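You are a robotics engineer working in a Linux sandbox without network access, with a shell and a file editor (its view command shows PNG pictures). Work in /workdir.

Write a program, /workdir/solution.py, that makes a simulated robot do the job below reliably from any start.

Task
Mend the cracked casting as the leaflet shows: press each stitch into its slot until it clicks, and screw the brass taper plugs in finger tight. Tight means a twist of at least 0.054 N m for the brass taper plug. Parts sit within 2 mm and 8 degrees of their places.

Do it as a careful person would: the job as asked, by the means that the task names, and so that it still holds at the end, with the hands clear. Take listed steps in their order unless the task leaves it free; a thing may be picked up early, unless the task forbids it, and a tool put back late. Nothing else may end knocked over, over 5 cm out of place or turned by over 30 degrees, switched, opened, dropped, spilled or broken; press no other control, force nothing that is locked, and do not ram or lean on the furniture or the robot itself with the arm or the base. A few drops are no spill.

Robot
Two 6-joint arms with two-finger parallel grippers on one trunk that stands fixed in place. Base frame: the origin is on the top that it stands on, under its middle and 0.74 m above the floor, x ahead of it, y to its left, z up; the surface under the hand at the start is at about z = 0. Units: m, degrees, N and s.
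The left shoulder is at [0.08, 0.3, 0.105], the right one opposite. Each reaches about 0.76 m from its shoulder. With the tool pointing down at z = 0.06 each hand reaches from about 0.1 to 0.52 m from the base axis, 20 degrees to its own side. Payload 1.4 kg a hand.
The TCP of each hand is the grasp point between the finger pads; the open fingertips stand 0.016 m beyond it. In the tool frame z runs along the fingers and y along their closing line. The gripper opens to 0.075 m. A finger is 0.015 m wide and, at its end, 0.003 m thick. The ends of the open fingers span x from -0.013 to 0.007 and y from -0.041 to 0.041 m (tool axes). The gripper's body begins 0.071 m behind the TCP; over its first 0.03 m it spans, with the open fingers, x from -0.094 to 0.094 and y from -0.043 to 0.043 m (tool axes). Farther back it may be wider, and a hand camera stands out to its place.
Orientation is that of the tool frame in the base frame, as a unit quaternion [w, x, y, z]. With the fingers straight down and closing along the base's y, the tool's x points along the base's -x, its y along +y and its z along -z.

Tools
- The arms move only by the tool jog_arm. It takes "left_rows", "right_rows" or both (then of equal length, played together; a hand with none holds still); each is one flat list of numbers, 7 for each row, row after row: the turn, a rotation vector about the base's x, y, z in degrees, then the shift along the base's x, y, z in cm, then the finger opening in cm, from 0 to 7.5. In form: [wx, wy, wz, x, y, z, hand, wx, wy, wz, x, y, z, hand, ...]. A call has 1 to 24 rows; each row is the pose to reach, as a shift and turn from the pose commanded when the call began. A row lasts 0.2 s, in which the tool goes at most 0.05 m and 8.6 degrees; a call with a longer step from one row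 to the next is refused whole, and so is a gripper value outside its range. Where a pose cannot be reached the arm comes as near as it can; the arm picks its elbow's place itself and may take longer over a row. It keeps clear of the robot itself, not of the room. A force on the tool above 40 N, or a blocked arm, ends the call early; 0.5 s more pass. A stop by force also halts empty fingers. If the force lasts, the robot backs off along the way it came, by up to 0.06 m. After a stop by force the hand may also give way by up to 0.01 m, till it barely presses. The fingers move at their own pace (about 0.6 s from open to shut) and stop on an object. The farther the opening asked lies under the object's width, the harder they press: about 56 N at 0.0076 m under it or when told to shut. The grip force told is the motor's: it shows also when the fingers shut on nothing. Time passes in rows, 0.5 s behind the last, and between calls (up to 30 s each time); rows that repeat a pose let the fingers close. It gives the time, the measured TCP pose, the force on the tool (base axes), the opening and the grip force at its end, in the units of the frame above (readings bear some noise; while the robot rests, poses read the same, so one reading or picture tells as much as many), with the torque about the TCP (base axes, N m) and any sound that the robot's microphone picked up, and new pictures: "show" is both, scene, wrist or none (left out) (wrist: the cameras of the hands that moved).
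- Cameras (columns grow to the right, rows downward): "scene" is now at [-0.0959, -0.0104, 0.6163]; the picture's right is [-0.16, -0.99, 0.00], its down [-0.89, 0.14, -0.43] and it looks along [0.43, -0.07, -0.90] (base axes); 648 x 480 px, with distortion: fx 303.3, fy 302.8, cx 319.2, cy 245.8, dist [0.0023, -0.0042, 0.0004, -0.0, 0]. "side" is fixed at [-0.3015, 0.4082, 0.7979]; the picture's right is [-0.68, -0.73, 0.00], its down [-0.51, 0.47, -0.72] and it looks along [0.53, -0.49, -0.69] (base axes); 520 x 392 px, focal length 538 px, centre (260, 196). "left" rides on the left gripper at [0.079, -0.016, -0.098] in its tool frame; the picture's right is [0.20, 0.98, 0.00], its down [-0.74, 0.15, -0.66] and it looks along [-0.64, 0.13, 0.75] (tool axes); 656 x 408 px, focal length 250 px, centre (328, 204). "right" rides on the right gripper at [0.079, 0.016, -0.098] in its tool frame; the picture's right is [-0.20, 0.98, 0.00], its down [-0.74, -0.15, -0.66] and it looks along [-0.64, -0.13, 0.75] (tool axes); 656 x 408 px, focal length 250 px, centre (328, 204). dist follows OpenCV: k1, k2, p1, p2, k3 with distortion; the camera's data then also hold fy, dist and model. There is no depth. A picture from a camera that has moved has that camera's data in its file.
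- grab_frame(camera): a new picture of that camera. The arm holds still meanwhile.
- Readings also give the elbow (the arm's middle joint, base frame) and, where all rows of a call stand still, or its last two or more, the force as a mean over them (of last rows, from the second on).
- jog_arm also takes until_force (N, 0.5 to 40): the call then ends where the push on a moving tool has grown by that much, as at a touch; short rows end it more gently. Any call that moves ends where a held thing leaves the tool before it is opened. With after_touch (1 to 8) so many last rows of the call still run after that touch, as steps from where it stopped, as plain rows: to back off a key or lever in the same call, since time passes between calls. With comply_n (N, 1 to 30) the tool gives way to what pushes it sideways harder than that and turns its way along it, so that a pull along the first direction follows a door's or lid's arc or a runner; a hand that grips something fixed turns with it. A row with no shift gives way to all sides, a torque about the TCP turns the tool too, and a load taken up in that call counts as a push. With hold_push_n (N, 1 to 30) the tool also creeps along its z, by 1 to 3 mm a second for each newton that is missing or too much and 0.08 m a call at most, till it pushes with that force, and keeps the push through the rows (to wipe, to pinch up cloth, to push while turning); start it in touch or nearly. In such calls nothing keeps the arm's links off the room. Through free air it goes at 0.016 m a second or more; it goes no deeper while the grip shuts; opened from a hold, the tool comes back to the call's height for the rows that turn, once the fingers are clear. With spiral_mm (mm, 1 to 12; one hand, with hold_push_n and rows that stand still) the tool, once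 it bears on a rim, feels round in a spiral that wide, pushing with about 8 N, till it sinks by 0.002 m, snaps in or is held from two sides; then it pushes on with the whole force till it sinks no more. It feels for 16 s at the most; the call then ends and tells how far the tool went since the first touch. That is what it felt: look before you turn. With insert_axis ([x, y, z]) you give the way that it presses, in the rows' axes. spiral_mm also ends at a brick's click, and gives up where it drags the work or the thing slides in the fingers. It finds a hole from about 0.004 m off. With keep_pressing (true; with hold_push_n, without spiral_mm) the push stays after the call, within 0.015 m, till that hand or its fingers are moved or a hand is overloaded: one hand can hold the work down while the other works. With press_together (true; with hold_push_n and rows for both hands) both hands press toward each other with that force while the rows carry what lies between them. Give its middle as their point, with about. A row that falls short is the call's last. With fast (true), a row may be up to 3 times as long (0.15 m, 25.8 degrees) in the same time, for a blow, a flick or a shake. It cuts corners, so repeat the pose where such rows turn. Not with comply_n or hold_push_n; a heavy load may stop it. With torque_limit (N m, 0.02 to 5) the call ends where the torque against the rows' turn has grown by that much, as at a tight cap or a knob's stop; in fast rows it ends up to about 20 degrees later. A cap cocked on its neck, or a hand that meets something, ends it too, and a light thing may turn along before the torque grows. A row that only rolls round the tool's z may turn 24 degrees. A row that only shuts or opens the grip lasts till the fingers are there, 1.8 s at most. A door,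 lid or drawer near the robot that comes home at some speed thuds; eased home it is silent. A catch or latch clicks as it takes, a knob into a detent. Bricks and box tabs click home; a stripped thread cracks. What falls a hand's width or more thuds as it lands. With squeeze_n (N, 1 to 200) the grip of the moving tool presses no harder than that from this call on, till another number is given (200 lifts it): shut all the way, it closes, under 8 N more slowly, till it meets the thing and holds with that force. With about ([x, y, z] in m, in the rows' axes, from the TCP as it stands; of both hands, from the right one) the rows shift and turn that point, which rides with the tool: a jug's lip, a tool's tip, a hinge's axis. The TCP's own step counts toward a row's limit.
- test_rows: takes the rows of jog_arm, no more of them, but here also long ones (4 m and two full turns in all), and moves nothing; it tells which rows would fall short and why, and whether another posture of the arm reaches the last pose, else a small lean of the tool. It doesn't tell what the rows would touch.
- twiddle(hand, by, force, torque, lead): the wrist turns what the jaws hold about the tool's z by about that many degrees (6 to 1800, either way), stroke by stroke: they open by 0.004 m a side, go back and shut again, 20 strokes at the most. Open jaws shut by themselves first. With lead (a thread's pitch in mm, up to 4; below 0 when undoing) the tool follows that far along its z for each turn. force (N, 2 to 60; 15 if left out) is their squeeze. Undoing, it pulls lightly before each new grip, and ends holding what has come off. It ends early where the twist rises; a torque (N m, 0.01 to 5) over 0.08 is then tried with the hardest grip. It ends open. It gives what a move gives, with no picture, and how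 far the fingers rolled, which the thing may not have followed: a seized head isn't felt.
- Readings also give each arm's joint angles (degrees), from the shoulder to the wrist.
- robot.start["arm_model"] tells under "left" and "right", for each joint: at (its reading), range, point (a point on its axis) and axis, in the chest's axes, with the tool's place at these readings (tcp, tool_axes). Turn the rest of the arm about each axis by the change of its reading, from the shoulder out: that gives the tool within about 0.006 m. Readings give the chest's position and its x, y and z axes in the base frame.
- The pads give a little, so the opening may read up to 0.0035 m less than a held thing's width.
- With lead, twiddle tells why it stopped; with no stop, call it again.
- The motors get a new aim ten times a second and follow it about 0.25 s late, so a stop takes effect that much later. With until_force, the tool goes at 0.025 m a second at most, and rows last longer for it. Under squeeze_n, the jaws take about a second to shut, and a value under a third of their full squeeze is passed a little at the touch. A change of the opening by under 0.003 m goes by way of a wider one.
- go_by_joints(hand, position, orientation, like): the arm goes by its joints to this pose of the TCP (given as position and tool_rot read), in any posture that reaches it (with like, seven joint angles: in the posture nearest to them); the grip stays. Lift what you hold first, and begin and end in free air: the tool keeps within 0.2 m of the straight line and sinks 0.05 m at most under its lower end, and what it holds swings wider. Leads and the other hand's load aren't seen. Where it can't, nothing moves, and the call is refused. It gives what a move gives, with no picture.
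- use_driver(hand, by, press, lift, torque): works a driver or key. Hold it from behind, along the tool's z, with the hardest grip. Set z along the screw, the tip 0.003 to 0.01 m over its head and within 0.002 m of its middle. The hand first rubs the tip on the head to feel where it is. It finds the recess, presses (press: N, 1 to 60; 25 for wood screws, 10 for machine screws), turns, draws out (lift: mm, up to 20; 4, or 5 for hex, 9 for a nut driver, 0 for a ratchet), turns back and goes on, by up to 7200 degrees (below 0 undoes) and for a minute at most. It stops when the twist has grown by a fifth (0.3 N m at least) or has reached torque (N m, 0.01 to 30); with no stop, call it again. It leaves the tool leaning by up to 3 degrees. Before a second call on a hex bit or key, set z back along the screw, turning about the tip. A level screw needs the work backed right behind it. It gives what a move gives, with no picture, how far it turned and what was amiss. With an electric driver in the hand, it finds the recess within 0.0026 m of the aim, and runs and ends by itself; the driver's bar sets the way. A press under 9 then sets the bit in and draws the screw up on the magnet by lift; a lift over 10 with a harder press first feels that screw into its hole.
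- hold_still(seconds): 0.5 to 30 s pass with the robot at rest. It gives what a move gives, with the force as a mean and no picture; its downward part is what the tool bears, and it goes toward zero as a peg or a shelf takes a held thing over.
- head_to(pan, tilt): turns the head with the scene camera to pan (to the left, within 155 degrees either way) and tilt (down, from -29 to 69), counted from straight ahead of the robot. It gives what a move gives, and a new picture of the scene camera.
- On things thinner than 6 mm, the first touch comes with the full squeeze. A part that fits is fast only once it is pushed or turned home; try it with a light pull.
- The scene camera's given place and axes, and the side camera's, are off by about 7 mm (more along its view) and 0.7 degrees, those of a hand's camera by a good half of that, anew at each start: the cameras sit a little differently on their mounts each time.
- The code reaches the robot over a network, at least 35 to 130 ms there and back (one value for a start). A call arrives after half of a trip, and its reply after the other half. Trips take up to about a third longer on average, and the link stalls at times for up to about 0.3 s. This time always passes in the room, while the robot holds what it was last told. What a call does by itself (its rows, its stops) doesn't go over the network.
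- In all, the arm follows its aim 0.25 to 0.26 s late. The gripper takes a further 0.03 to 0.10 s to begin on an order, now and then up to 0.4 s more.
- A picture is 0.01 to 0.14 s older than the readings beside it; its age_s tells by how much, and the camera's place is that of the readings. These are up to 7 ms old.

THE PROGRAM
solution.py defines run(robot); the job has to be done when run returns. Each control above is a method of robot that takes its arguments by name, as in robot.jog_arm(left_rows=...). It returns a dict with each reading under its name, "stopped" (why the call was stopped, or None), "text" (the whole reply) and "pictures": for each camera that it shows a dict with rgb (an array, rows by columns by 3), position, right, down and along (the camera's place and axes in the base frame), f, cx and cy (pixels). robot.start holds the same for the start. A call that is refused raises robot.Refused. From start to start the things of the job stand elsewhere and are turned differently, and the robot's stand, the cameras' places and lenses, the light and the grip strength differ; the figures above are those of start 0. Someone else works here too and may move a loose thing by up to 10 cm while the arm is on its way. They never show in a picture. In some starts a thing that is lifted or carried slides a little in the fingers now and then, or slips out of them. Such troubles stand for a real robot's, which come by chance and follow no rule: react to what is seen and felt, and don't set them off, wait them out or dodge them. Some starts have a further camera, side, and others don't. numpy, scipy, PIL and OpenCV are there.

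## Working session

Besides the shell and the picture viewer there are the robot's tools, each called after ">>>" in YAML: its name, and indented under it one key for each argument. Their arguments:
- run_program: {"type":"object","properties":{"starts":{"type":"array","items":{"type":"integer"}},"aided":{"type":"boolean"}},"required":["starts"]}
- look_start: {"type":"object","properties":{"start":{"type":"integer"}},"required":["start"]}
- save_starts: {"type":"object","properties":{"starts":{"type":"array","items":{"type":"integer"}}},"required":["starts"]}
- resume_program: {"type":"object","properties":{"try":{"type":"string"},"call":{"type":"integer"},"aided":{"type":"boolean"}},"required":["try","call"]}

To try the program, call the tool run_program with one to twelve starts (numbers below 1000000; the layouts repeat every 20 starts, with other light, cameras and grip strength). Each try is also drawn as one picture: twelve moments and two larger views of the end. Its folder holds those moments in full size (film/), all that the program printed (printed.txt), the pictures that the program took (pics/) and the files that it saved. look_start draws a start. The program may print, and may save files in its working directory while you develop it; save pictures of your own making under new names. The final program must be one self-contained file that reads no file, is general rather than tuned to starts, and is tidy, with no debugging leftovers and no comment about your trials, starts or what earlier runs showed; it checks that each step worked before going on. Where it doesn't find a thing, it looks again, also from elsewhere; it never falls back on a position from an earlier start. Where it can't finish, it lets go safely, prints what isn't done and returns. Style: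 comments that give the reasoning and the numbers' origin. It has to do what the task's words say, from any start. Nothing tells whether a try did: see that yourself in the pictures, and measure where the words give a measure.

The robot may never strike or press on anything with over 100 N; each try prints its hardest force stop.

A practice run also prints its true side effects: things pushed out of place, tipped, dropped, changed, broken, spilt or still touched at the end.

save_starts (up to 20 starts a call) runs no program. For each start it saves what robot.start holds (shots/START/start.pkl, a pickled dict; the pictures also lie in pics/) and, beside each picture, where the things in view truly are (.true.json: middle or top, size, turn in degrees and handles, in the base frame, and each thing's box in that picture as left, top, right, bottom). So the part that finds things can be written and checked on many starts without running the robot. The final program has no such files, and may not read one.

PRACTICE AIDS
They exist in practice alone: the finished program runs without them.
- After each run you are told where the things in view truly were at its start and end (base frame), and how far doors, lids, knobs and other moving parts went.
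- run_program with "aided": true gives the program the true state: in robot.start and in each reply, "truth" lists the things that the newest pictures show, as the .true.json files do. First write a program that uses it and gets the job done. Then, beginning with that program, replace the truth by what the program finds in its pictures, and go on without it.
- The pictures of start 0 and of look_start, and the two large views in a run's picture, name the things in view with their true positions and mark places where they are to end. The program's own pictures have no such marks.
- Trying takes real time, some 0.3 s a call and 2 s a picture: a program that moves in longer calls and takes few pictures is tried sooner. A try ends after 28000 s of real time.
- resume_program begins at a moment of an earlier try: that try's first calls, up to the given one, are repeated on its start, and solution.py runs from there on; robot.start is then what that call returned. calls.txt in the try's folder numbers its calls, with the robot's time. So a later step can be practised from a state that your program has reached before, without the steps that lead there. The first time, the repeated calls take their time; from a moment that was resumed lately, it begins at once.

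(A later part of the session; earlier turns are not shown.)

```bash
cd /workdir && cat > nt.sh <<'E'
#!/bin/bash
# nt.sh run pattern
grep -E "$2" runs/$1/notes.txt | sed -E 's/np.float64\(([0-9.]+)\)/\1/g; s/stopped in row ([0-9]+) \(([a-z]+) hand\): the force on the tool changed.*got/touch \1/; s/ +/ /g; s/[()'"'"',]//g' | cut -c1-${3:-200}
E
chmod +x nt.sh; for s in 22 30 38 34; do echo "=== $s"; ./nt.sh 026_start$s "survey|MOVE|refind|TROUBLE|WITHDRAW|FAILED|gripped|put down|LANDED" 190; done
```

```text
=== 22
 160 survey 12 [medium 0.84 short 0.83 plug 0.77 plug 0.77 plug 0.76 short 0.75 long 0.73 medium 0.72 plug 0.78 plug 0.66]
 160 MOVE 5 plug right set down 3.0 [ 270.4 -365.6 19.1 -20.3 -36.1 -56.2] [ 350.5 -409.1 19.2 20.9 -36.2 57.5]
 169 refind plug [0.14 0.18] [ 24.5 -45.2 -0. -0.2 180. -1. ] | me [ 275.7 -379.2 6.4] true [ 268. -366. 6.] y-151 t90
 169 TROUBLE the plug part is not where it was
 188 survey 4 [medium 0.84 short 0.83 plug 0.77 plug 0.77 plug 0.76 short 0.75 long 0.73 medium 0.72 plug 0.66 plug 0.83]
 188 MOVE 5 plug right set down 3.0 [ 271. -365.8 19. -21.4 -35.5 -58.6] [ 350.5 -409.1 19.2 20.9 -36.2 57.5]
 198 refind plug [0.13 0.17] [ 23.1 -46.3 -0. -0.9 180. -1.2] | me [ 276.3 -379.5 6.3] true [ 268. -366. 6.] y-151 t90
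 198 TROUBLE the plug part is not where it was
 217 survey 4 [medium 0.84 short 0.83 plug 0.77 plug 0.77 plug 0.76 short 0.75 long 0.73 medium 0.72 plug 0.66]
 236 survey 8 [medium 0.84 short 0.83 plug 0.77 plug 0.77 plug 0.76 short 0.75 long 0.73 medium 0.72 plug 0.66]
 257 survey 12 [medium 0.84 short 0.83 plug 0.77 plug 0.77 plug 0.76 short 0.75 long 0.73 medium 0.72 plug 0.66]
 278 survey 16 [medium 0.84 short 0.83 plug 0.77 plug 0.77 plug 0.76 short 0.75 long 0.73 medium 0.72 plug 0.66]
 305 survey 20 [medium 0.84 short 0.83 plug 0.77 plug 0.77 plug 0.76 short 0.75 long 0.73 medium 0.72 plug 0.66 plug 0.46]
 305 MOVE 5 plug right insert 8.0 [ 274.7 -376.8 42.8 -0.3 -0.2 90.5] [348.7 -50.8 66.8 0. 0. 13.8]
 322 refind plug [0.52 0.51] [-6.9 6.5 0.1 -0.1 -0.1 5.5] | me [ 267.9 -369.8 18.1] true [ 268. -366. 6.] y-151 t90
 331 gripped 0.0 | me [ 267.9 -369.8 18.1] true [ 268. -366. 6.] y-151 t90
 331 WITHDRAW the fingers did not close on the part [ 0.7 -0.3 0.3 0.1 -0.1 -0. ]
 333 MOVE 5 plug right insert 8.0 [ 267.7 -369.3 42.9 0.3 -0.4 -84. ] [348.7 -50.8 66.8 0. 0. 13.8]
 343 refind plug [0.64 0.64] [7.2 3.3 0. 0.1 0.1 8.3] | me [ 275.2 -366.5 18.1] true [ 268. -366. 6.] y-151 t90
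 343 MOVE 5 plug right insert 8.0 [ 275.2 -367. 42.9 -0.3 -0.1 104.3] [348.7 -50.8 66.8 0. 0. 13.8]
 352 refind plug [0.66 0.59] [-5.5 -3.4 0.2 -0.2 -0.2 -2.9] | me [ 269.6 -369.9 18.3] true [ 268. -366. 6.] y-151 t90
 352 MOVE 5 plug right insert 8.0 [ 269.3 -369.4 43.1 0.3 -0.5 -78.7] [348.7 -50.8 66.8 0. 0. 13.8]
 362 refind plug [0.67 0.67] [ 4. 3.6 -0.1 0.1 0.2 9.8] | me [ 273.7 -366.3 18.2] true [ 268. -366. 6.] y-151 t90
 369 gripped 0.0 | me [ 273.7 -366.3 18.2] true [ 268. -366. 6.] y-151 t90
 369 WITHDRAW the fingers did not close on the part [-0.6 0.4 -0.2 0.1 0.1 0. ]
 372 MOVE 5 plug right insert 4.5 [ 273.2 -366.6 43. -0.3 -0.2 51.1] [348.7 -50.8 66.8 0. 0. 13.8]
 379 refind plug [0.36 0.34] [-3.8 -8.9 0. 0. 0. 0. ] | me [ 269.8 -375.2 18.2] true [ 268. -366. 6.] y-151 t90
 379 TROUBLE the plug part is not where it was
 397 survey 4 [medium 0.84 short 0.83 plug 0.77 plug 0.77 plug 0.76 short 0.75 long 0.73 medium 0.72 plug 0.66]
 414 survey 8 [medium 0.84 short 0.83 plug 0.77 plug 0.77 plug 0.76 short 0.75 long 0.73 medium 0.72 plug 0.66]
 433 survey 12 [medium 0.84 short 0.83 plug 0.77 plug 0.77 plug 0.76 short 0.75 long 0.73 medium 0.72 plug 0.66]
 453 survey 16 [medium 0.84 short 0.83 plug 0.77 plug 0.77 plug 0.76 short 0.75 long 0.73 medium 0.72 plug 0.66]
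 488 survey 20 [medium 0.84 short 0.83 plug 0.77 plug 0.77 plug 0.76 short 0.75 long 0.73 medium 0.72 plug 0.66]
 516 survey 24 [medium 0.84 short 0.83 plug 0.77 plug 0.77 plug 0.76 short 0.75 long 0.73 medium 0.72 plug 0.66]
 542 survey 28 [medium 0.84 short 0.83 plug 0.77 plug 0.77 plug 0.76 short 0.75 long 0.73 medium 0.72 plug 0.66]
 573 survey 32 [medium 0.84 short 0.83 plug 0.77 plug 0.77 plug 0.76 short 0.75 long 0.73 medium 0.72 plug 0.66]
 573 FAILED no plug part was found that a hand can take
=== 30
 155 survey 12 [plug 0.84 short 0.83 medium 0.82 short 0.81 plug 0.8 long 0.78 plug 0.76 plug 0.76 plug 0.68 medium 0.48]
 155 MOVE 1 medium left set down 8.0 [332.9 79.8 25.3 0.1 0.2 -89. ] [ 345.9 27.6 25.3 -0. -0. -150. ]
 178 refind medium [0.94 0.92 0.62] [ 0.8 -2. -1.5 0. -0.1 -0.1] | me [333.6 82.6 7.1] true [342. 85. 9.] y2 t0
 184 gripped 8.8 | me [333.6 82.6 7.1] true [342. 85. 9.] y2 t0
 197 put down [ 0.6 -1.8 -1.2 -0.3 0.2 -0. ] | me [350.7 28.2 8.5] true [359. 31. 9.] y-59 t1
 201 MOVE 1 medium left drag 0.0 [359.5 159.2 33.9 0. 0. 90. ] [373.5 159.2 33.9 0. 0. 90. ]
 212 refind medium [0.73 0.68 0.59] [ 6.9 -8. -0.5 0.1 -0. 2.9] | me [366.3 150. 8. ] true [370. 157. 5.] y-54 t90
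 212 MOVE 1 medium left drag 0.0 [367. 148.9 33.5 0. -0. -60. ] [379.1 155.9 33.5 0. -0. -60. ]
 220 refind medium [0.76 0.73 0.84] [-7. 10.2 2.4 0.7 -0.1 -1.4] | me [359.2 160.2 10.5] true [370. 157. 5.] y-54 t90
 220 MOVE 1 medium left drag 0.0 [359.2 161.5 36. 0. 0. 90. ] [373.2 161.5 36. 0. 0. 90. ]
 229 refind medium [0.69 0.67 0.56] [ 0.1 -9.3 -0.2 0.2 -0. -0.9] | me [359.3 151. 10.2] true [370. 157. 5.] y-54 t90
 229 MOVE 1 medium left drag 0.0 [359.3 152.2 35.8 -0. -0. 90. ] [373.3 152.2 35.8 -0. -0. 90. ]
 232 refind medium [0.73 0.69 0.69] [ 6.9 -2.8 0.7 -0.1 0. 1.4] | me [366.3 148.2 11. ] true [370. 157. 5.] y-54 t90
 240 MOVE 1 medium left drag 0.0 [366.9 147.1 36.5 0. 0. -60. ] [379. 154.1 36.5 0. 0. -60. ]
 249 refind medium [0.74 0.56 0.85] [-7.8 12.3 3.1 1. -0. -2.2] | me [358.4 160.6 14.1] true [370. 157. 5.] y-54 t90
 249 MOVE 1 medium left drag 0.0 [358.4 161.8 39.7 0. 0. 90. ] [372.4 161.8 39.7 0. 0. 90. ]
 258 refind medium [0.71 0.69 0.55] [ 2. -10.1 0.2 -0.1 0. 0.8] | me [360.3 150.5 14.2] true [370. 157. 5.] y-54 t90
 258 MOVE 1 medium left drag 0.0 [360.3 149.2 39.9 0. -0. -90. ] [374.3 149.2 39.9 0. -0. -90. ]
 267 refind medium [0.81 0.69 0.78] [-1.2 10.8 2.2 0.5 -0.1 1.1] | me [359.1 161.3 16.4] true [370. 157. 5.] y-54 t90
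 267 MOVE 1 medium left drag 0.0 [359.1 162.6 42.2 -0. -0. 90. ] [373.1 162.6 42.2 -0. -0. 90. ]
 276 refind medium [0.71 0.69 0.54] [ 1.7 -10.5 0. -0.1 0.1 -1. ] | me [360.8 150.9 16.5] true [370. 157. 5.] y-54 t90
 276 MOVE 1 medium left drag 0.0 [360.8 149.6 42.1 -0. -0. -90. ] [374.8 149.6 42.1 -0. -0. -90. ]
 285 refind medium [0.82 0.64 0.78] [-1.7 10.6 1.9 0.4 -0.1 1.3] | me [359.1 161.4 18.3] true [370. 157. 5.] y-54 t90
 285 MOVE 1 medium left drag 0.0 [359.1 162.7 44.1 -0. -0. 90. ] [373.1 162.7 44.1 -0. -0. 90. ]
 295 refind medium [0.66 0.71 0.56] [ 2.5 -12.8 0.4 -0.1 -0. 0.7] | me [361.5 148.6 18.7] true [370. 157. 5.] y-54 t90
 295 MOVE 1 medium left drag 0.0 [361.9 147.4 44.5 -0. -0. -75. ] [375.4 151. 44.5 -0. -0. -75. ]
 304 refind medium [0.75 0.58 0.88] [-3.8 13.8 2.7 1.1 -0.2 -1.5] | me [357.6 162.4 21.5] true [370. 157. 5.] y-54 t90
 304 MOVE 1 medium left drag 0.0 [357.6 163.7 47.4 0. -0. 90. ] [371.6 163.7 47.4 0. -0. 90. ]
 312 refind medium [0.71 0.70 0.47] [ 4.5 -11.8 -0.3 -0. 0.1 -0.3] | me [362.1 150.7 21.2] true [370. 157. 5.] y-54 t90
 312 MOVE 1 medium left drag 0.0 [362.5 149.5 47.1 0. -0. -75. ] [376. 153.1 47.1 0. -0. -75. ]
 321 refind medium [0.92 0.69 0.90] [-5.2 11.9 2.7 0.5 -0.1 0.4] | me [356.8 162.5 24. ] true [370. 157. 5.] y-54 t90
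 321 MOVE 1 medium left drag 0.0 [356.8 163.8 49.9 0. -0. 90. ] [370.8 163.8 49.9 0. -0. 90. ]
 330 refind medium [0.60 0.65 0.42] [ 4.4 -13.8 -1.3 -0.1 0.1 -0.8] | me [361.3 148.8 22.7] true [370. 157. 5.] y-54 t90
 330 MOVE 1 medium left drag 0.0 [361.6 147.6 48.5 -0. -0. -75. ] [375.1 151.2 48.5 -0. -0. -75. ]
 339 refind medium [0.80 0.59 0.89] [-4.3 14.2 1.9 0.3 -0. 0.6] | me [357. 163. 24.6] true [370. 157. 5.] y-54 t90
 339 MOVE 1 medium left drag 0.0 [357. 164.3 50.5 -0. -0. 90. ] [371. 164.3 50.5 -0. -0. 90. ]
 348 refind medium [0.68 0.66 0.40] [ 5.7 -12.9 -0.3 -0. 0.1 -0.2] | me [362.7 150.1 24.2] true [370. 157. 5.] y-54 t90
 348 MOVE 1 medium left drag 0.0 [363. 148.9 50.1 -0. -0. -75. ] [376.5 152.5 50.1 -0. -0. -75. ]
 357 refind medium [0.76 0.55 0.90] [-5.2 13.4 0.4 0.3 -0.2 0.4] | me [357.4 163.4 24.7] true [370. 157. 5.] y-54 t90
 357 MOVE 1 medium left drag 0.0 [357.4 164.7 50.7 0. -0. 90. ] [371.4 164.7 50.7 0. -0. 90. ]
 366 refind medium [0.53 0.67 0.41] [ 3.7 -15.1 -0.8 -0.1 0.1 -0.7] | me [361.1 148.4 23.9] true [370. 157. 5.] y-54 t90
 366 MOVE 1 medium left drag 0.0 [361.5 147.2 49.8 0. 0. -75. ] [375. 150.8 49.8 0. 0. -75. ]
 375 refind medium [0.75 0.57 0.88] [-4.1 14.8 1.1 -0. -0.3 0.5] | me [357. 163.2 24.9] true [370. 157. 5.] y-54 t90
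 375 FAILED twenty moves were not enough
 377 MOVE 5 plug right set down 8.0 [ 324.3 -422.3 20.2 -9.7 -29.6 -35.3] [ 147.7 -511.3 19.9 -39. -10.4 -145.5]
 390 refind plug [0.70 0.76] [ 35.6 -24.9 0.1 -0.1 179.8 2. ] | me [ 328.9 -424.4 6.8] true [ 336. -419. 6.] y55 t90
 390 MOVE 5 plug right set down 8.0 [ 316.6 -415.4 20.5 -9.3 -28.4 -35.6] [ 336.7 -557.7 19.9 7.9 -29.3 29.3]
 395 refind plug [0.76 0.66] [ 0.7 -0.3 0.7 0.1 -0.1 -0. ] | me [ 329.6 -424.6 7.5] true [ 336. -419. 6.] y55 t90
 406 gripped 12.5 | me [ 329.6 -424.6 5.7] true [ 336. -419. 6.] y55 t90
 419 put down [ 1.6 -0.7 0.6 0.3 -0.4 -0.2] | me [ 351.7 -550.7 6.5] true [ 359. -555. 7.] y122 t89
 422 MOVE 5 plug right set down 8.0 [ 338.4 -558.4 18.2 45.4 12.2 -143.9] [ 339.8 -555.9 33.4 14.4 -53.7 27.6]
 432 refind plug [0.62 0.87] [ -40.4 -25.2 0.2 -0. -179.8 -0.3] | me [ 342.4 -557.9 6.7] true [ 359. -555. 6.] y121 t90
 432 MOVE 5 plug right set down 8.0 [ 347.1 -555.2 20.2 4. -14.8 30. ] [ 285.3 -552.7 20. -19.6 -5.3 -148.9]
 442 refind plug [0.92 0.76] [ 1.2 2.8 -0.5 0.3 0.3 -0.1] | me [ 343.6 -555. 6.1] true [ 359. -555. 6.] y121 t90
 452 gripped 12.5 | me [ 343.6 -555. 6.4] true [ 358. -554. 6.] y121 t90
 469 put down [-0. -0.6 -0.6 -0. 0.1 -0. ] | me [ 290. -550.6 6.5] true [ 307. -548. 6.] y-59 t90
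 472 MOVE 5 plug right set down 8.0 [ 274.3 -559.7 18.3 12.6 -46.9 28.3] [ 304.1 -520.2 36.1 43.6 25.2 -113.7]
 482 refind plug [0.84 0.78] [ 1.1 1.5 -1.2 -0.4 -0.1 0. ] | me [ 291.1 -549.1 5.4] true [ 307. -548. 6.] y-59 t90
 493 gripped 12.5 | me [ 291.1 -549.1 6.1] true [ 308. -547. 6.] y-58 t90
 511 put down [ 2.2 2.2 -0.5 -0.8 2.2 0.8] | me [ 312.8 -507.2 18. ] true [ 328. -505. 18.] y-179 t2
 514 MOVE 5 plug right insert 8.0 [ 312.4 -507. 42.8 0. -0. -31.1] [ 236.3 -102.8 66.8 0. 0. 8.7]
 521 refind plug [0.87 0.85] [ 0.8 1.3 -0.7 0.2 -0. 0.2] | me [ 313.7 -505.8 17.3] true [ 329. -505. 18.] y-179 t0
 530 gripped 10.9 | me [ 313.7 -505.8 17.3] true [ 329. -505. 18.] y-179 t1
 551 LANDED 0 lead [-0.2 0.5 0. -0. -0. -0. ] at [-0.2 -0. -1.5 0.2 0.2 0.1] tips 25.9
 741 MOVE 6 plug right drag 0.0 [ 151.2 -430.5 29.5 0. -0. -105. ] [ 137.7 -426.8 29.5 0. -0. -105. ]
 748 refind plug [0.81 0.62] [ 1.1 0.2 1.3 -0. -1.2 0. ] | me [ 158.6 -428.9 7. ] true [ 173. -430. 6.] y87 t90
 761 MOVE 6 plug right set down 8.0 [ 138.6 -425.9 19.1 -0.2 -1.5 -3.2] [ 140.5 -510. 18.8 0. 0. -0. ]
 769 refind plug [0.91 0.75] [ 2.2 -2.3 -0.7 -0.4 -1. 0.1] | me [ 150.6 -428.5 6.5] true [ 165. -430. 6.] y86 t90
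 780 gripped 12.5 | me [ 150.6 -428.5 6.4] true [ 165. -429. 6.] y86 t90
 792 put down [-0.4 -0.5 -0.1 -0. -0.1 0.1] | me [ 149.6 -510.5 6.5] true [ 166. -511. 6.] y90 t89
 795 MOVE 6 plug right set down 8.0 [ 134.2 -510.5 18.2 -54.1 0.1 171.5] [ 138.3 -510. 33.4 0. -55. 0. ]
 805 refind plug [0.85 0.56] [-0.1 1. 0.6 -0.1 1. -0. ] | me [ 149.5 -509.8 7.2] true [ 166. -511. 6.] y91 t90
 815 gripped 12.5 | me [ 149.5 -509.8 7.7] true [ 166. -511. 6.] y91 t90
 834 put down [ 3.3 -0.3 -0.7 0.2 -1.9 0.4] | me [ 153.8 -510.3 18. ] true [ 172. -512. 18.] y-118 t2
 836 MOVE 6 plug right insert 8.0 [ 153.8 -509.8 42.8 0. -0. -90.3] [ 227.9 -144.7 66.8 0. 0. 8.7]
 845 refind plug [0.88 0.85] [ 2.9 -0.9 -0.6 0. 0.1 0.9] | me [ 156.7 -511.1 17.4] true [ 172. -512. 18.] y-118 t0
 851 gripped 10.9 | me [ 156.7 -511.1 17.4] true [ 172. -512. 18.] y-118 t1
 872 LANDED 0 lead [ 1.1 -0.2 0. -0. -0. -0. ] at [-0.5 0.2 -1.3 -0.2 -0.3 -0.1] tips 25.1
=== 38
 158 survey 12 [plug 0.82 short 0.82 plug 0.81 long 0.81 plug 0.8 plug 0.78 plug 0.75 medium 0.74 medium 0.73]
 189 survey 16 [long 0.84 short 0.84 plug 0.84 plug 0.83 plug 0.82 plug 0.81 plug 0.79 medium 0.76 medium 0.76]
 224 survey 20 [long 0.85 short 0.85 plug 0.84 plug 0.84 plug 0.83 plug 0.83 plug 0.82 medium 0.76 medium 0.76]
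 254 survey 24 [long 0.85 plug 0.85 short 0.85 plug 0.84 plug 0.83 plug 0.83 plug 0.83 medium 0.8 medium 0.79]
 284 survey 28 [plug 0.87 short 0.85 long 0.85 plug 0.84 plug 0.84 plug 0.83 plug 0.83 medium 0.81 medium 0.8]
 319 survey 32 [long 0.87 plug 0.87 short 0.86 plug 0.84 plug 0.84 plug 0.83 medium 0.83 plug 0.83 medium 0.82]
 319 MOVE 1 medium right insert 8.0 [218.9 45.9 24.8 -0.2 -0.1 48. ] [ 309.5 -121.4 49.3 -0.1 -0. -0.4]
 349 refind medium [0.97 0.61 0.74] [-0. 0.3 0.1 0.1 -0.2 0.1] | me [215.7 42.5 8.2] true [206. 39. 9.] y138 t0
 358 gripped 8.8 | me [215.7 42.5 8.2] true [206. 40. 9.] y138 t0
 377 LANDED 0 lead [-2.1 0.2 -0. -0. 0. 0.1] at [-0.1 -0.1 -5.2 -0. -0.6 0.1] tips 6.6
=== 34
 162 survey 12 [plug 0.82 medium 0.81 short 0.79 short 0.78 long 0.78 plug 0.77 plug 0.76 medium 0.73 plug 0.7 plug 0.5]
 162 MOVE 5 plug right set down 8.0 [ 334.6 -230.5 55.2 -11.4 -2.5 -16.5] [ 209.5 -210. 42.8 0. 0. 0. ]
 171 refind plug [0.90 0.86] [ 0.9 -0.9 -0.1 -1. -1.9 1.4] | me [ 335.9 -236.1 30.7] true [ 331. -235. 31.] y15 t12
 180 gripped 10.9 | me [ 335.9 -236.1 30.7] true [ 331. -235. 31.] y15 t12
 194 put down [-0.1 0.4 -1.3 0.1 0. -0.2] | me [ 209.9 -209.7 18. ] true [ 204. -210. 18.] y30 t0
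 197 MOVE 5 plug right insert 8.0 [ 209.4 -209.7 42.8 -0. 0. 0.2] [ 352.7 -154.1 66.8 0. 0. 12.8]
 201 refind plug [0.86 0.83] [-0.2 -0.2 -1.1 -0. -0.1 -1.7] | me [ 209.7 -209.9 16.9] true [ 204. -210. 18.] y30 t0
 210 gripped 10.9 | me [ 209.7 -209.9 16.9] true [ 204. -210. 18.] y30 t0
 232 LANDED 0 lead [-1.4 0.7 0. 0. 0. 0. ] at [-0.1 0. -1.6 -0.2 -0.3 0.1] tips 24.6
```

```bash
cd /workdir && for s in 21 24 31; do echo "=== $s"; ./nt.sh 026_start$s "foot|stroke 1[0-9]|torque|TROUBLE" 150; done; tail -12 runs/026_start23/calls.txt | cut -c1-100; grep -n -i "reach" runs/026_start23/calls.txt | head -5 | cut -c1-400
```

```text
=== 21
 299 reply stopped in row 4 right hand: the torque grew by the amount asked; the commanded pose is now the measured one None
 308 foot 0.89 21.0 21.2 17 42 | me [ 304.6 -325.9 39.2] true [ 301. -321. 40.] y111 t0
 366 foot 0.91 18.0 18.0 19 41 | me [ 304.6 -325.9 35.9] true [ 301. -321. 37.] y114 t0
 425 foot 0.91 15.0 15.1 19 39 | me [ 304.6 -326. 33.1] true [ 301. -321. 34.] y114 t0
 451 stroke 10 180.0 14.4 [0.03 -0.15 0.05]
 466 stroke 11 180.0 13.6 [0.06 -0.07 0.03]
 477 reply stopped in row 13 right hand: the torque grew by the amount asked; the commanded pose is now the measured one None
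 477 stroke 12 76.4 12.9 [-0.1 -0.03 0.01]
 480 foot 0.88 13.0 13.1 31 38 | me [ 304.7 -326.4 31.1] true [ 301. -321. 31.] y-139 t0
 486 reply stopped in row 4 right hand: the torque grew by the amount asked; the commanded pose is now the measured one None
 486 stroke 13 8.8 13.1 [-0.06 -0.12 0.02]
 490 foot 0.89 13.0 13.2 31 38 | me [ 304.7 -326.4 31.2] true [ 301. -321. 31.] y-139 t0
 526 reply stopped in row 4 right hand: the torque grew by the amount asked; the commanded pose is now the measured one None
 534 foot 0.93 21.0 21.2 14 42 | me [ 295.4 -284.4 39.2] true [ 292. -279. 40.] y179 t0
 590 foot 0.93 18.0 18.5 23 41 | me [ 295.4 -284.3 36.5] true [ 292. -279. 37.] y-175 t0
 647 foot 0.91 14.0 15.2 12 39 | me [ 295.5 -284.3 33.2] true [ 292. -279. 34.] y-175 t0
 673 stroke 10 180.0 14.5 [0.08 -0.14 0.02]
 688 stroke 11 180.0 13.7 [-0.06 -0.2 -0.01]
 698 reply stopped in row 15 right hand: the torque grew by the amount asked; the commanded pose is now the measured one None
 698 stroke 12 86.3 13.0 [-0.04 -0.02 -0.05]
 702 foot 0.89 13.0 13.4 32 38 | me [ 295.6 -284.3 31.4] true [ 292. -279. 31.] y-79 t0
 708 reply stopped in row 4 right hand: the torque grew by the amount asked; the commanded pose is now the measured one None
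 708 stroke 13 9.7 13.4 [-0.06 -0.04 -0.03]
 712 foot 0.89 12.0 13.4 33 38 | me [ 295.6 -284.4 31.4] true [ 292. -279. 31.] y-79 t0
=== 24
 300 reply stopped in row 3 right hand: the torque grew by the amount asked; the commanded pose is now the measured one None
 307 foot 0.93 21.0 22.0 38 49 | me [ 258.1 -145.4 40. ] true [ 248. -153. 40.] y-145 t0
 363 foot 0.93 18.0 18.9 39 47 | me [ 258.1 -145.5 36.9] true [ 248. -153. 37.] y-142 t0
 419 foot 0.94 15.0 16.0 37 45 | me [ 258. -145.5 34. ] true [ 248. -153. 34.] y-142 t0
 446 stroke 10 180.0 15.2 [0.06 -0.01 0.04]
 459 stroke 11 180.0 14.5 [0.08 -0.11 0.04]
 472 reply stopped in row 21 right hand: the torque grew by the amount asked; the commanded pose is now the measured one None
 472 stroke 12 121.7 13.7 [-0.09 0.0 0.0]
 476 foot 0.91 13.0 13.2 42 44 | me [ 258.1 -145.6 31.2] true [ 248. -153. 31.] y-78 t0
 482 reply stopped in row 3 right hand: the torque grew by the amount asked; the commanded pose is now the measured one None
 482 stroke 13 6.1 13.2 [-0.02 -0.09 0.02]
 486 foot 0.92 13.0 13.3 41 43 | me [ 258.1 -145.5 31.3] true [ 248. -153. 31.] y-78 t0
=== 31
 333 reply stopped in row 3 right hand: the torque grew by the amount asked; the commanded pose is now the measured one None
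 340 foot 0.92 20.0 21.9 32 41 | me [357.4 -61. 39.9] true [348. -53. 40.] y37 t0
 402 foot 0.92 18.0 18.9 29 40 | me [357.4 -60.9 36.9] true [348. -53. 37.] y40 t0
 464 foot 0.91 14.0 15.8 30 37 | me [357.4 -61. 33.8] true [348. -53. 34.] y40 t0
 492 stroke 10 180.0 15.0 [0.05 0.01 0.05]
 509 stroke 11 180.0 14.3 [0.06 -0.06 0.07]
 522 reply stopped in row 20 right hand: the torque grew by the amount asked; the commanded pose is now the measured one None
 522 stroke 12 119.2 13.5 [-0.07 0.02 0.02]
 526 foot 0.88 12.0 13.2 34 38 | me [357.4 -61. 31.2] true [348. -53. 31.] y104 t0
 533 reply stopped in row 3 right hand: the torque grew by the amount asked; the commanded pose is now the measured one None
 533 stroke 13 8.1 13.2 [0.01 -0.04 0.03]
 538 foot 0.89 12.0 13.1 35 39 | me [357.4 -61.1 31.1] true [348. -53. 31.] y104 t0
229 260.6 s test_rows
230 260.7 s test_rows
231 260.7 s test_rows
232 265.6 s jog_arm
233 270.6 s jog_arm
234 274.0 s jog_arm
235 274.9 s jog_arm
236 275.8 s jog_arm
237 276.7 s jog_arm
238 277.5 s jog_arm
239 278.4 s jog_arm
240 279.2 s jog_arm
```

```bash
cd /workdir && wc -l src/*.py && cat src/a_base.py src/b_arm.py
```

```text
   107 src/a_base.py
   125 src/b_arm.py
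   292 src/c_vision.py
    59 src/d_things.py
    72 src/e_gripper.py
   205 src/f_hand.py
    88 src/g_bench.py
   114 src/h_scene.py
   153 src/i_find.py
   258 src/j_plan.py
   187 src/k_cell.py
   401 src/l_job.py
  2061 total
import copy
import re
from collections import namedtuple
from contextlib import suppress
from itertools import product
from math import cos, sin

import cv2
import numpy as np
from scipy.spatial.transform import Rotation

MM, DEG = 0.001, np.pi / 180
X_AXIS, Y_AXIS, Z_AXIS = np.eye(3)
norm, inv = np.linalg.norm, np.linalg.inv


# ---------------------------------------------------------------- rigid poses

def rot(vector):
    return cv2.Rodrigues(np.asarray(vector, float))[0]


def rot_x(angle):
    c, s = cos(angle), sin(angle)
    return np.array([[1, 0, 0], [0, c, -s], [0, s, c]])


def rot_y(angle):
    c, s = cos(angle), sin(angle)
    return np.array([[c, 0, s], [0, 1, 0], [-s, 0, c]])


def rot_z(angle):
    c, s = cos(angle), sin(angle)
    return np.array([[c, -s, 0], [s, c, 0], [0, 0, 1]])


def rotvec(matrix):
    return Rotation.from_matrix(matrix).as_rotvec()


def pose(position=(0, 0, 0), rotation=np.eye(3)):
    matrix = np.eye(4)
    matrix[:3, :3], matrix[:3, 3] = rotation, position
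    return matrix


def carry(frame, points):
    """Points given in a frame, as the frame's parent sees them."""
    return np.asarray(points) @ frame[:3, :3].T + frame[:3, 3]


def shifted(frame, shift):
    return pose(frame[:3, 3] + shift, frame[:3, :3])


def raised(frame, height):
    return shifted(frame, Z_AXIS * height)


def nudged(frame, step):
    """Shifted along the parent's axes and turned about its own."""
    return pose(frame[:3, 3] + step[:3], frame[:3, :3] @ rot(step[3:6]))


def difference(target, frame):
    """The shift and the turn, both in the parent's axes, from frame to target."""
    return target[:3, 3] - frame[:3, 3], rotvec(target[:3, :3] @ frame[:3, :3].T)


def offset(frame, origin):
    """The step by which origin is nudged to frame."""
    return np.r_[frame[:3, 3] - origin[:3, 3], rotvec(origin[:3, :3].T @ frame[:3, :3])]


def between(start, end, share):
    return nudged(start, offset(end, start) * share)


def slopes(function, size, step=1e-5):
    """A function's value at zero, and its derivatives there as columns."""
    value = function(np.zeros(size))
    return value, np.array([function(d) - value for d in np.eye(size) * step]).T / step


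def heading(direction):
    return np.arctan2(direction[1], direction[0])


def angle_between(a, b):
    return np.arccos(np.clip(a @ b / norm(a) / norm(b), -1, 1))


def spread(shift_mm, turn_deg):
    """Six standard deviations of a pose; each half is one number or three."""
    return np.r_[np.ones(3) * shift_mm * MM, np.ones(3) * turn_deg * DEG]


def grid(*axes):
    return np.stack(np.meshgrid(*axes, indexing="ij"), -1).reshape(-1, len(axes)).astype(float)


def circle(radius, height, corners=16, start=0.0):
    angle = start + np.arange(corners) * 2 * np.pi / corners
    return np.c_[radius * np.cos(angle), radius * np.sin(angle), np.full(corners, height)]


# ---------------------------------------------------------------- the arm's geometry

# Lengths and joint ranges are those of robot.start["arm_model"]; the left arm mirrors the right.
UPPER_ARM, FOREARM, WRIST_LINK = 0.264, np.array([0.245, 0, 0.06]), 0.0739
WRIST_CENTRE = np.array([-0.044, 0, -0.1664])  # in the tool frame
LOWEST = np.array([-148, -88, 18, -88, 2, -118]) * DEG  # the elbow is kept from straightening (at 14)
HIGHEST = np.array([173, 118, 175, 88, 178, 118]) * DEG
DOWN = np.diag([-1.0, 1, -1])


def arm_base(side):
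    return np.array([0.06, 0.3 * side, 0.105])


def pointing_down(yaw, pitch=0.0, roll=0.0):
    """A tool rotation; with a positive pitch the fingers point away from the camera's side."""
    return rot_z(yaw) @ rot_y(-pitch) @ rot_x(roll) @ DOWN


def links(joints, side):
    """The tool's pose for six joint angles, and a point on each joint and its axis."""
    turn = rot_z(-side * joints[0])
    shoulder = arm_base(side) + 0.02 * turn[:, 0]
    upper = turn @ rot_y(joints[1])
    elbow = shoulder + UPPER_ARM * upper[:, 2]
    lower = upper @ rot_y(joints[2] - np.pi / 2)
    pitch_joint = elbow + lower @ FOREARM
    link = lower @ rot_y(joints[3] - np.pi / 2)
    wrist = pitch_joint - WRIST_LINK * link[:, 2]
    swung = link @ rot_x(side * (joints[4] - np.pi / 2))
    tool = swung @ rot_z(side * joints[5]) @ DOWN
    places = np.array([arm_base(side), shoulder, elbow, pitch_joint, wrist, wrist])
    axes = np.array([-side * Z_AXIS, turn[:, 1], turn[:, 1], turn[:, 1], side * link[:, 0], side * swung[:, 2]])
    return pose(wrist - tool @ WRIST_CENTRE, tool), places, axes


def solve_joints(tool, side):
    """The joint angles for a tool pose with the elbow up, or None if it is too far away."""
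    wrist = carry(tool, WRIST_CENTRE) - arm_base(side)
    turn = heading(wrist)
    local = rot_z(-turn) @ tool[:3, :3] @ DOWN
    pitch = np.arctan2(local[0, 2], local[2, 2])
    out, up = np.hypot(*wrist[:2]) - 0.02 + WRIST_LINK * sin(pitch), wrist[2] + WRIST_LINK * cos(pitch)
    forearm = np.hypot(FOREARM[0], FOREARM[2])
    bend = (out ** 2 + up ** 2 - UPPER_ARM ** 2 - forearm ** 2) / (2 * UPPER_ARM * forearm)
    if abs(bend) > 1:
        return None
    shoulder = np.arctan2(out, up) - np.arctan2(forearm * np.sqrt(1 - bend ** 2), UPPER_ARM + forearm * bend)
    elbow = np.arccos(bend) + np.arctan2(FOREARM[2], FOREARM[0])
    return np.array([-side * turn, shoulder, elbow, pitch - shoulder - elbow + np.pi,
                     np.pi / 2 - side * np.arcsin(np.clip(local[1, 2], -1, 1)),
                     side * np.arctan2(local[1, 0], local[1, 1])])


def room_to_limits(joints, margin=0.0):
    return -1.0 if joints is None else min((joints - LOWEST - margin).min(), (HIGHEST - joints - margin).min())


def weight_torques(joints, side):
    """What each joint bears of the arm's own weight (N m), from rough masses of the links."""
    tool, places, axes = links(joints, side)
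    masses = np.array([0, 1.47, 0.98, 0.47, 0.4, 0.7])
    middles = np.r_[(places[:4] + places[1:5]) / 2, [places[4], carry(tool, [-0.035, 0, -0.09])]]
    outer_mass = np.cumsum(masses[::-1])[::-1]
    lever = np.cumsum((masses[:, None] * middles)[::-1], 0)[::-1] - outer_mass[:, None] * places
    return -9.81 * (lever[:, 1] * axes[:, 0] - lever[:, 0] * axes[:, 1])


class ArmModel:
    """Where a tool truly is, given the motors' readings; learnt from pictures of the casting.

    The errors are: the base's shift and turn, the joints' offsets, their sag per N m, a shift of
    the hand on its flange, and a remainder (play in the gears) that is forgotten as the arm moves.
    """

    PRIOR = np.r_[spread(12, (0.4, 0.4, 0.8)), np.array([0.5, 1, 1.5, 2.5, 1.5, 2.5]) * DEG,
                  np.array([0.01, 0.1, 0.2, 0.8, 1, 1]) * DEG, np.full(3, 1.5 * MM), spread(0.9, 0.35)]

    def __init__(self, side):
        self.side, self.errors, self.doubt = side, np.zeros(len(self.PRIOR)), np.diag(self.PRIOR ** 2)
        self.joints = None

    def true_joints(self, joints, errors):
        return joints + errors[6:12] + errors[12:18] * weight_torques(joints, self.side)

    def tool(self, joints, errors=None):
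        errors = self.errors if errors is None else errors
        flange = links(self.true_joints(joints, errors), self.side)[0]
        return nudged(np.eye(4), errors) @ flange @ nudged(pose(errors[18:21]), errors[21:])

    def readings_for(self, tool):
        """The joint readings at which the tool is truly at this pose, or None."""
        errors = self.errors
        flange = inv(nudged(np.eye(4), errors)) @ tool @ inv(nudged(pose(errors[18:21]), errors[21:]))
        true = solve_joints(flange, self.side)
        if true is None:
            return None
        rough = 2 * true - self.true_joints(true, errors)
        return rough + true - self.true_joints(rough, errors)

    def moved_to(self, joints):
        if self.joints is not None:
            kept = np.ones(len(self.PRIOR))
            kept[21:] = 0.95 * np.exp(-norm(joints - self.joints) / (60 * DEG))
            self.errors = self.errors * kept
            self.doubt = self.doubt * np.outer(kept, kept) + np.diag((1 - kept ** 2) * self.PRIOR ** 2)
        self.joints = joints

    def learn(self, seen, truth, weight):
        """A Kalman step: a thing whose true pose is known was seen at this pose in the tool frame."""
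        errors = self.errors
        for _ in range(2):
            miss, slope = slopes(lambda d: offset(self.tool(self.joints, errors + d) @ seen, truth), len(errors))
            doubt = inv(inv(self.doubt) + slope.T @ weight @ slope)
            errors = self.errors - doubt @ slope.T @ weight @ (miss + slope @ (self.errors - errors))
        self.errors, self.doubt = errors, (doubt + doubt.T) / 2

    def uncertainty(self):
        """Standard deviations of the tool's place (m) and turn (rad)."""
        tool = self.tool(self.joints)
        slope = slopes(lambda d: offset(self.tool(self.joints, self.errors + d), tool), len(self.errors))[1]
        variance = np.diag(slope @ self.doubt @ slope.T)
        return np.sqrt(variance[:3].max()), np.sqrt(variance[3:].max())
```

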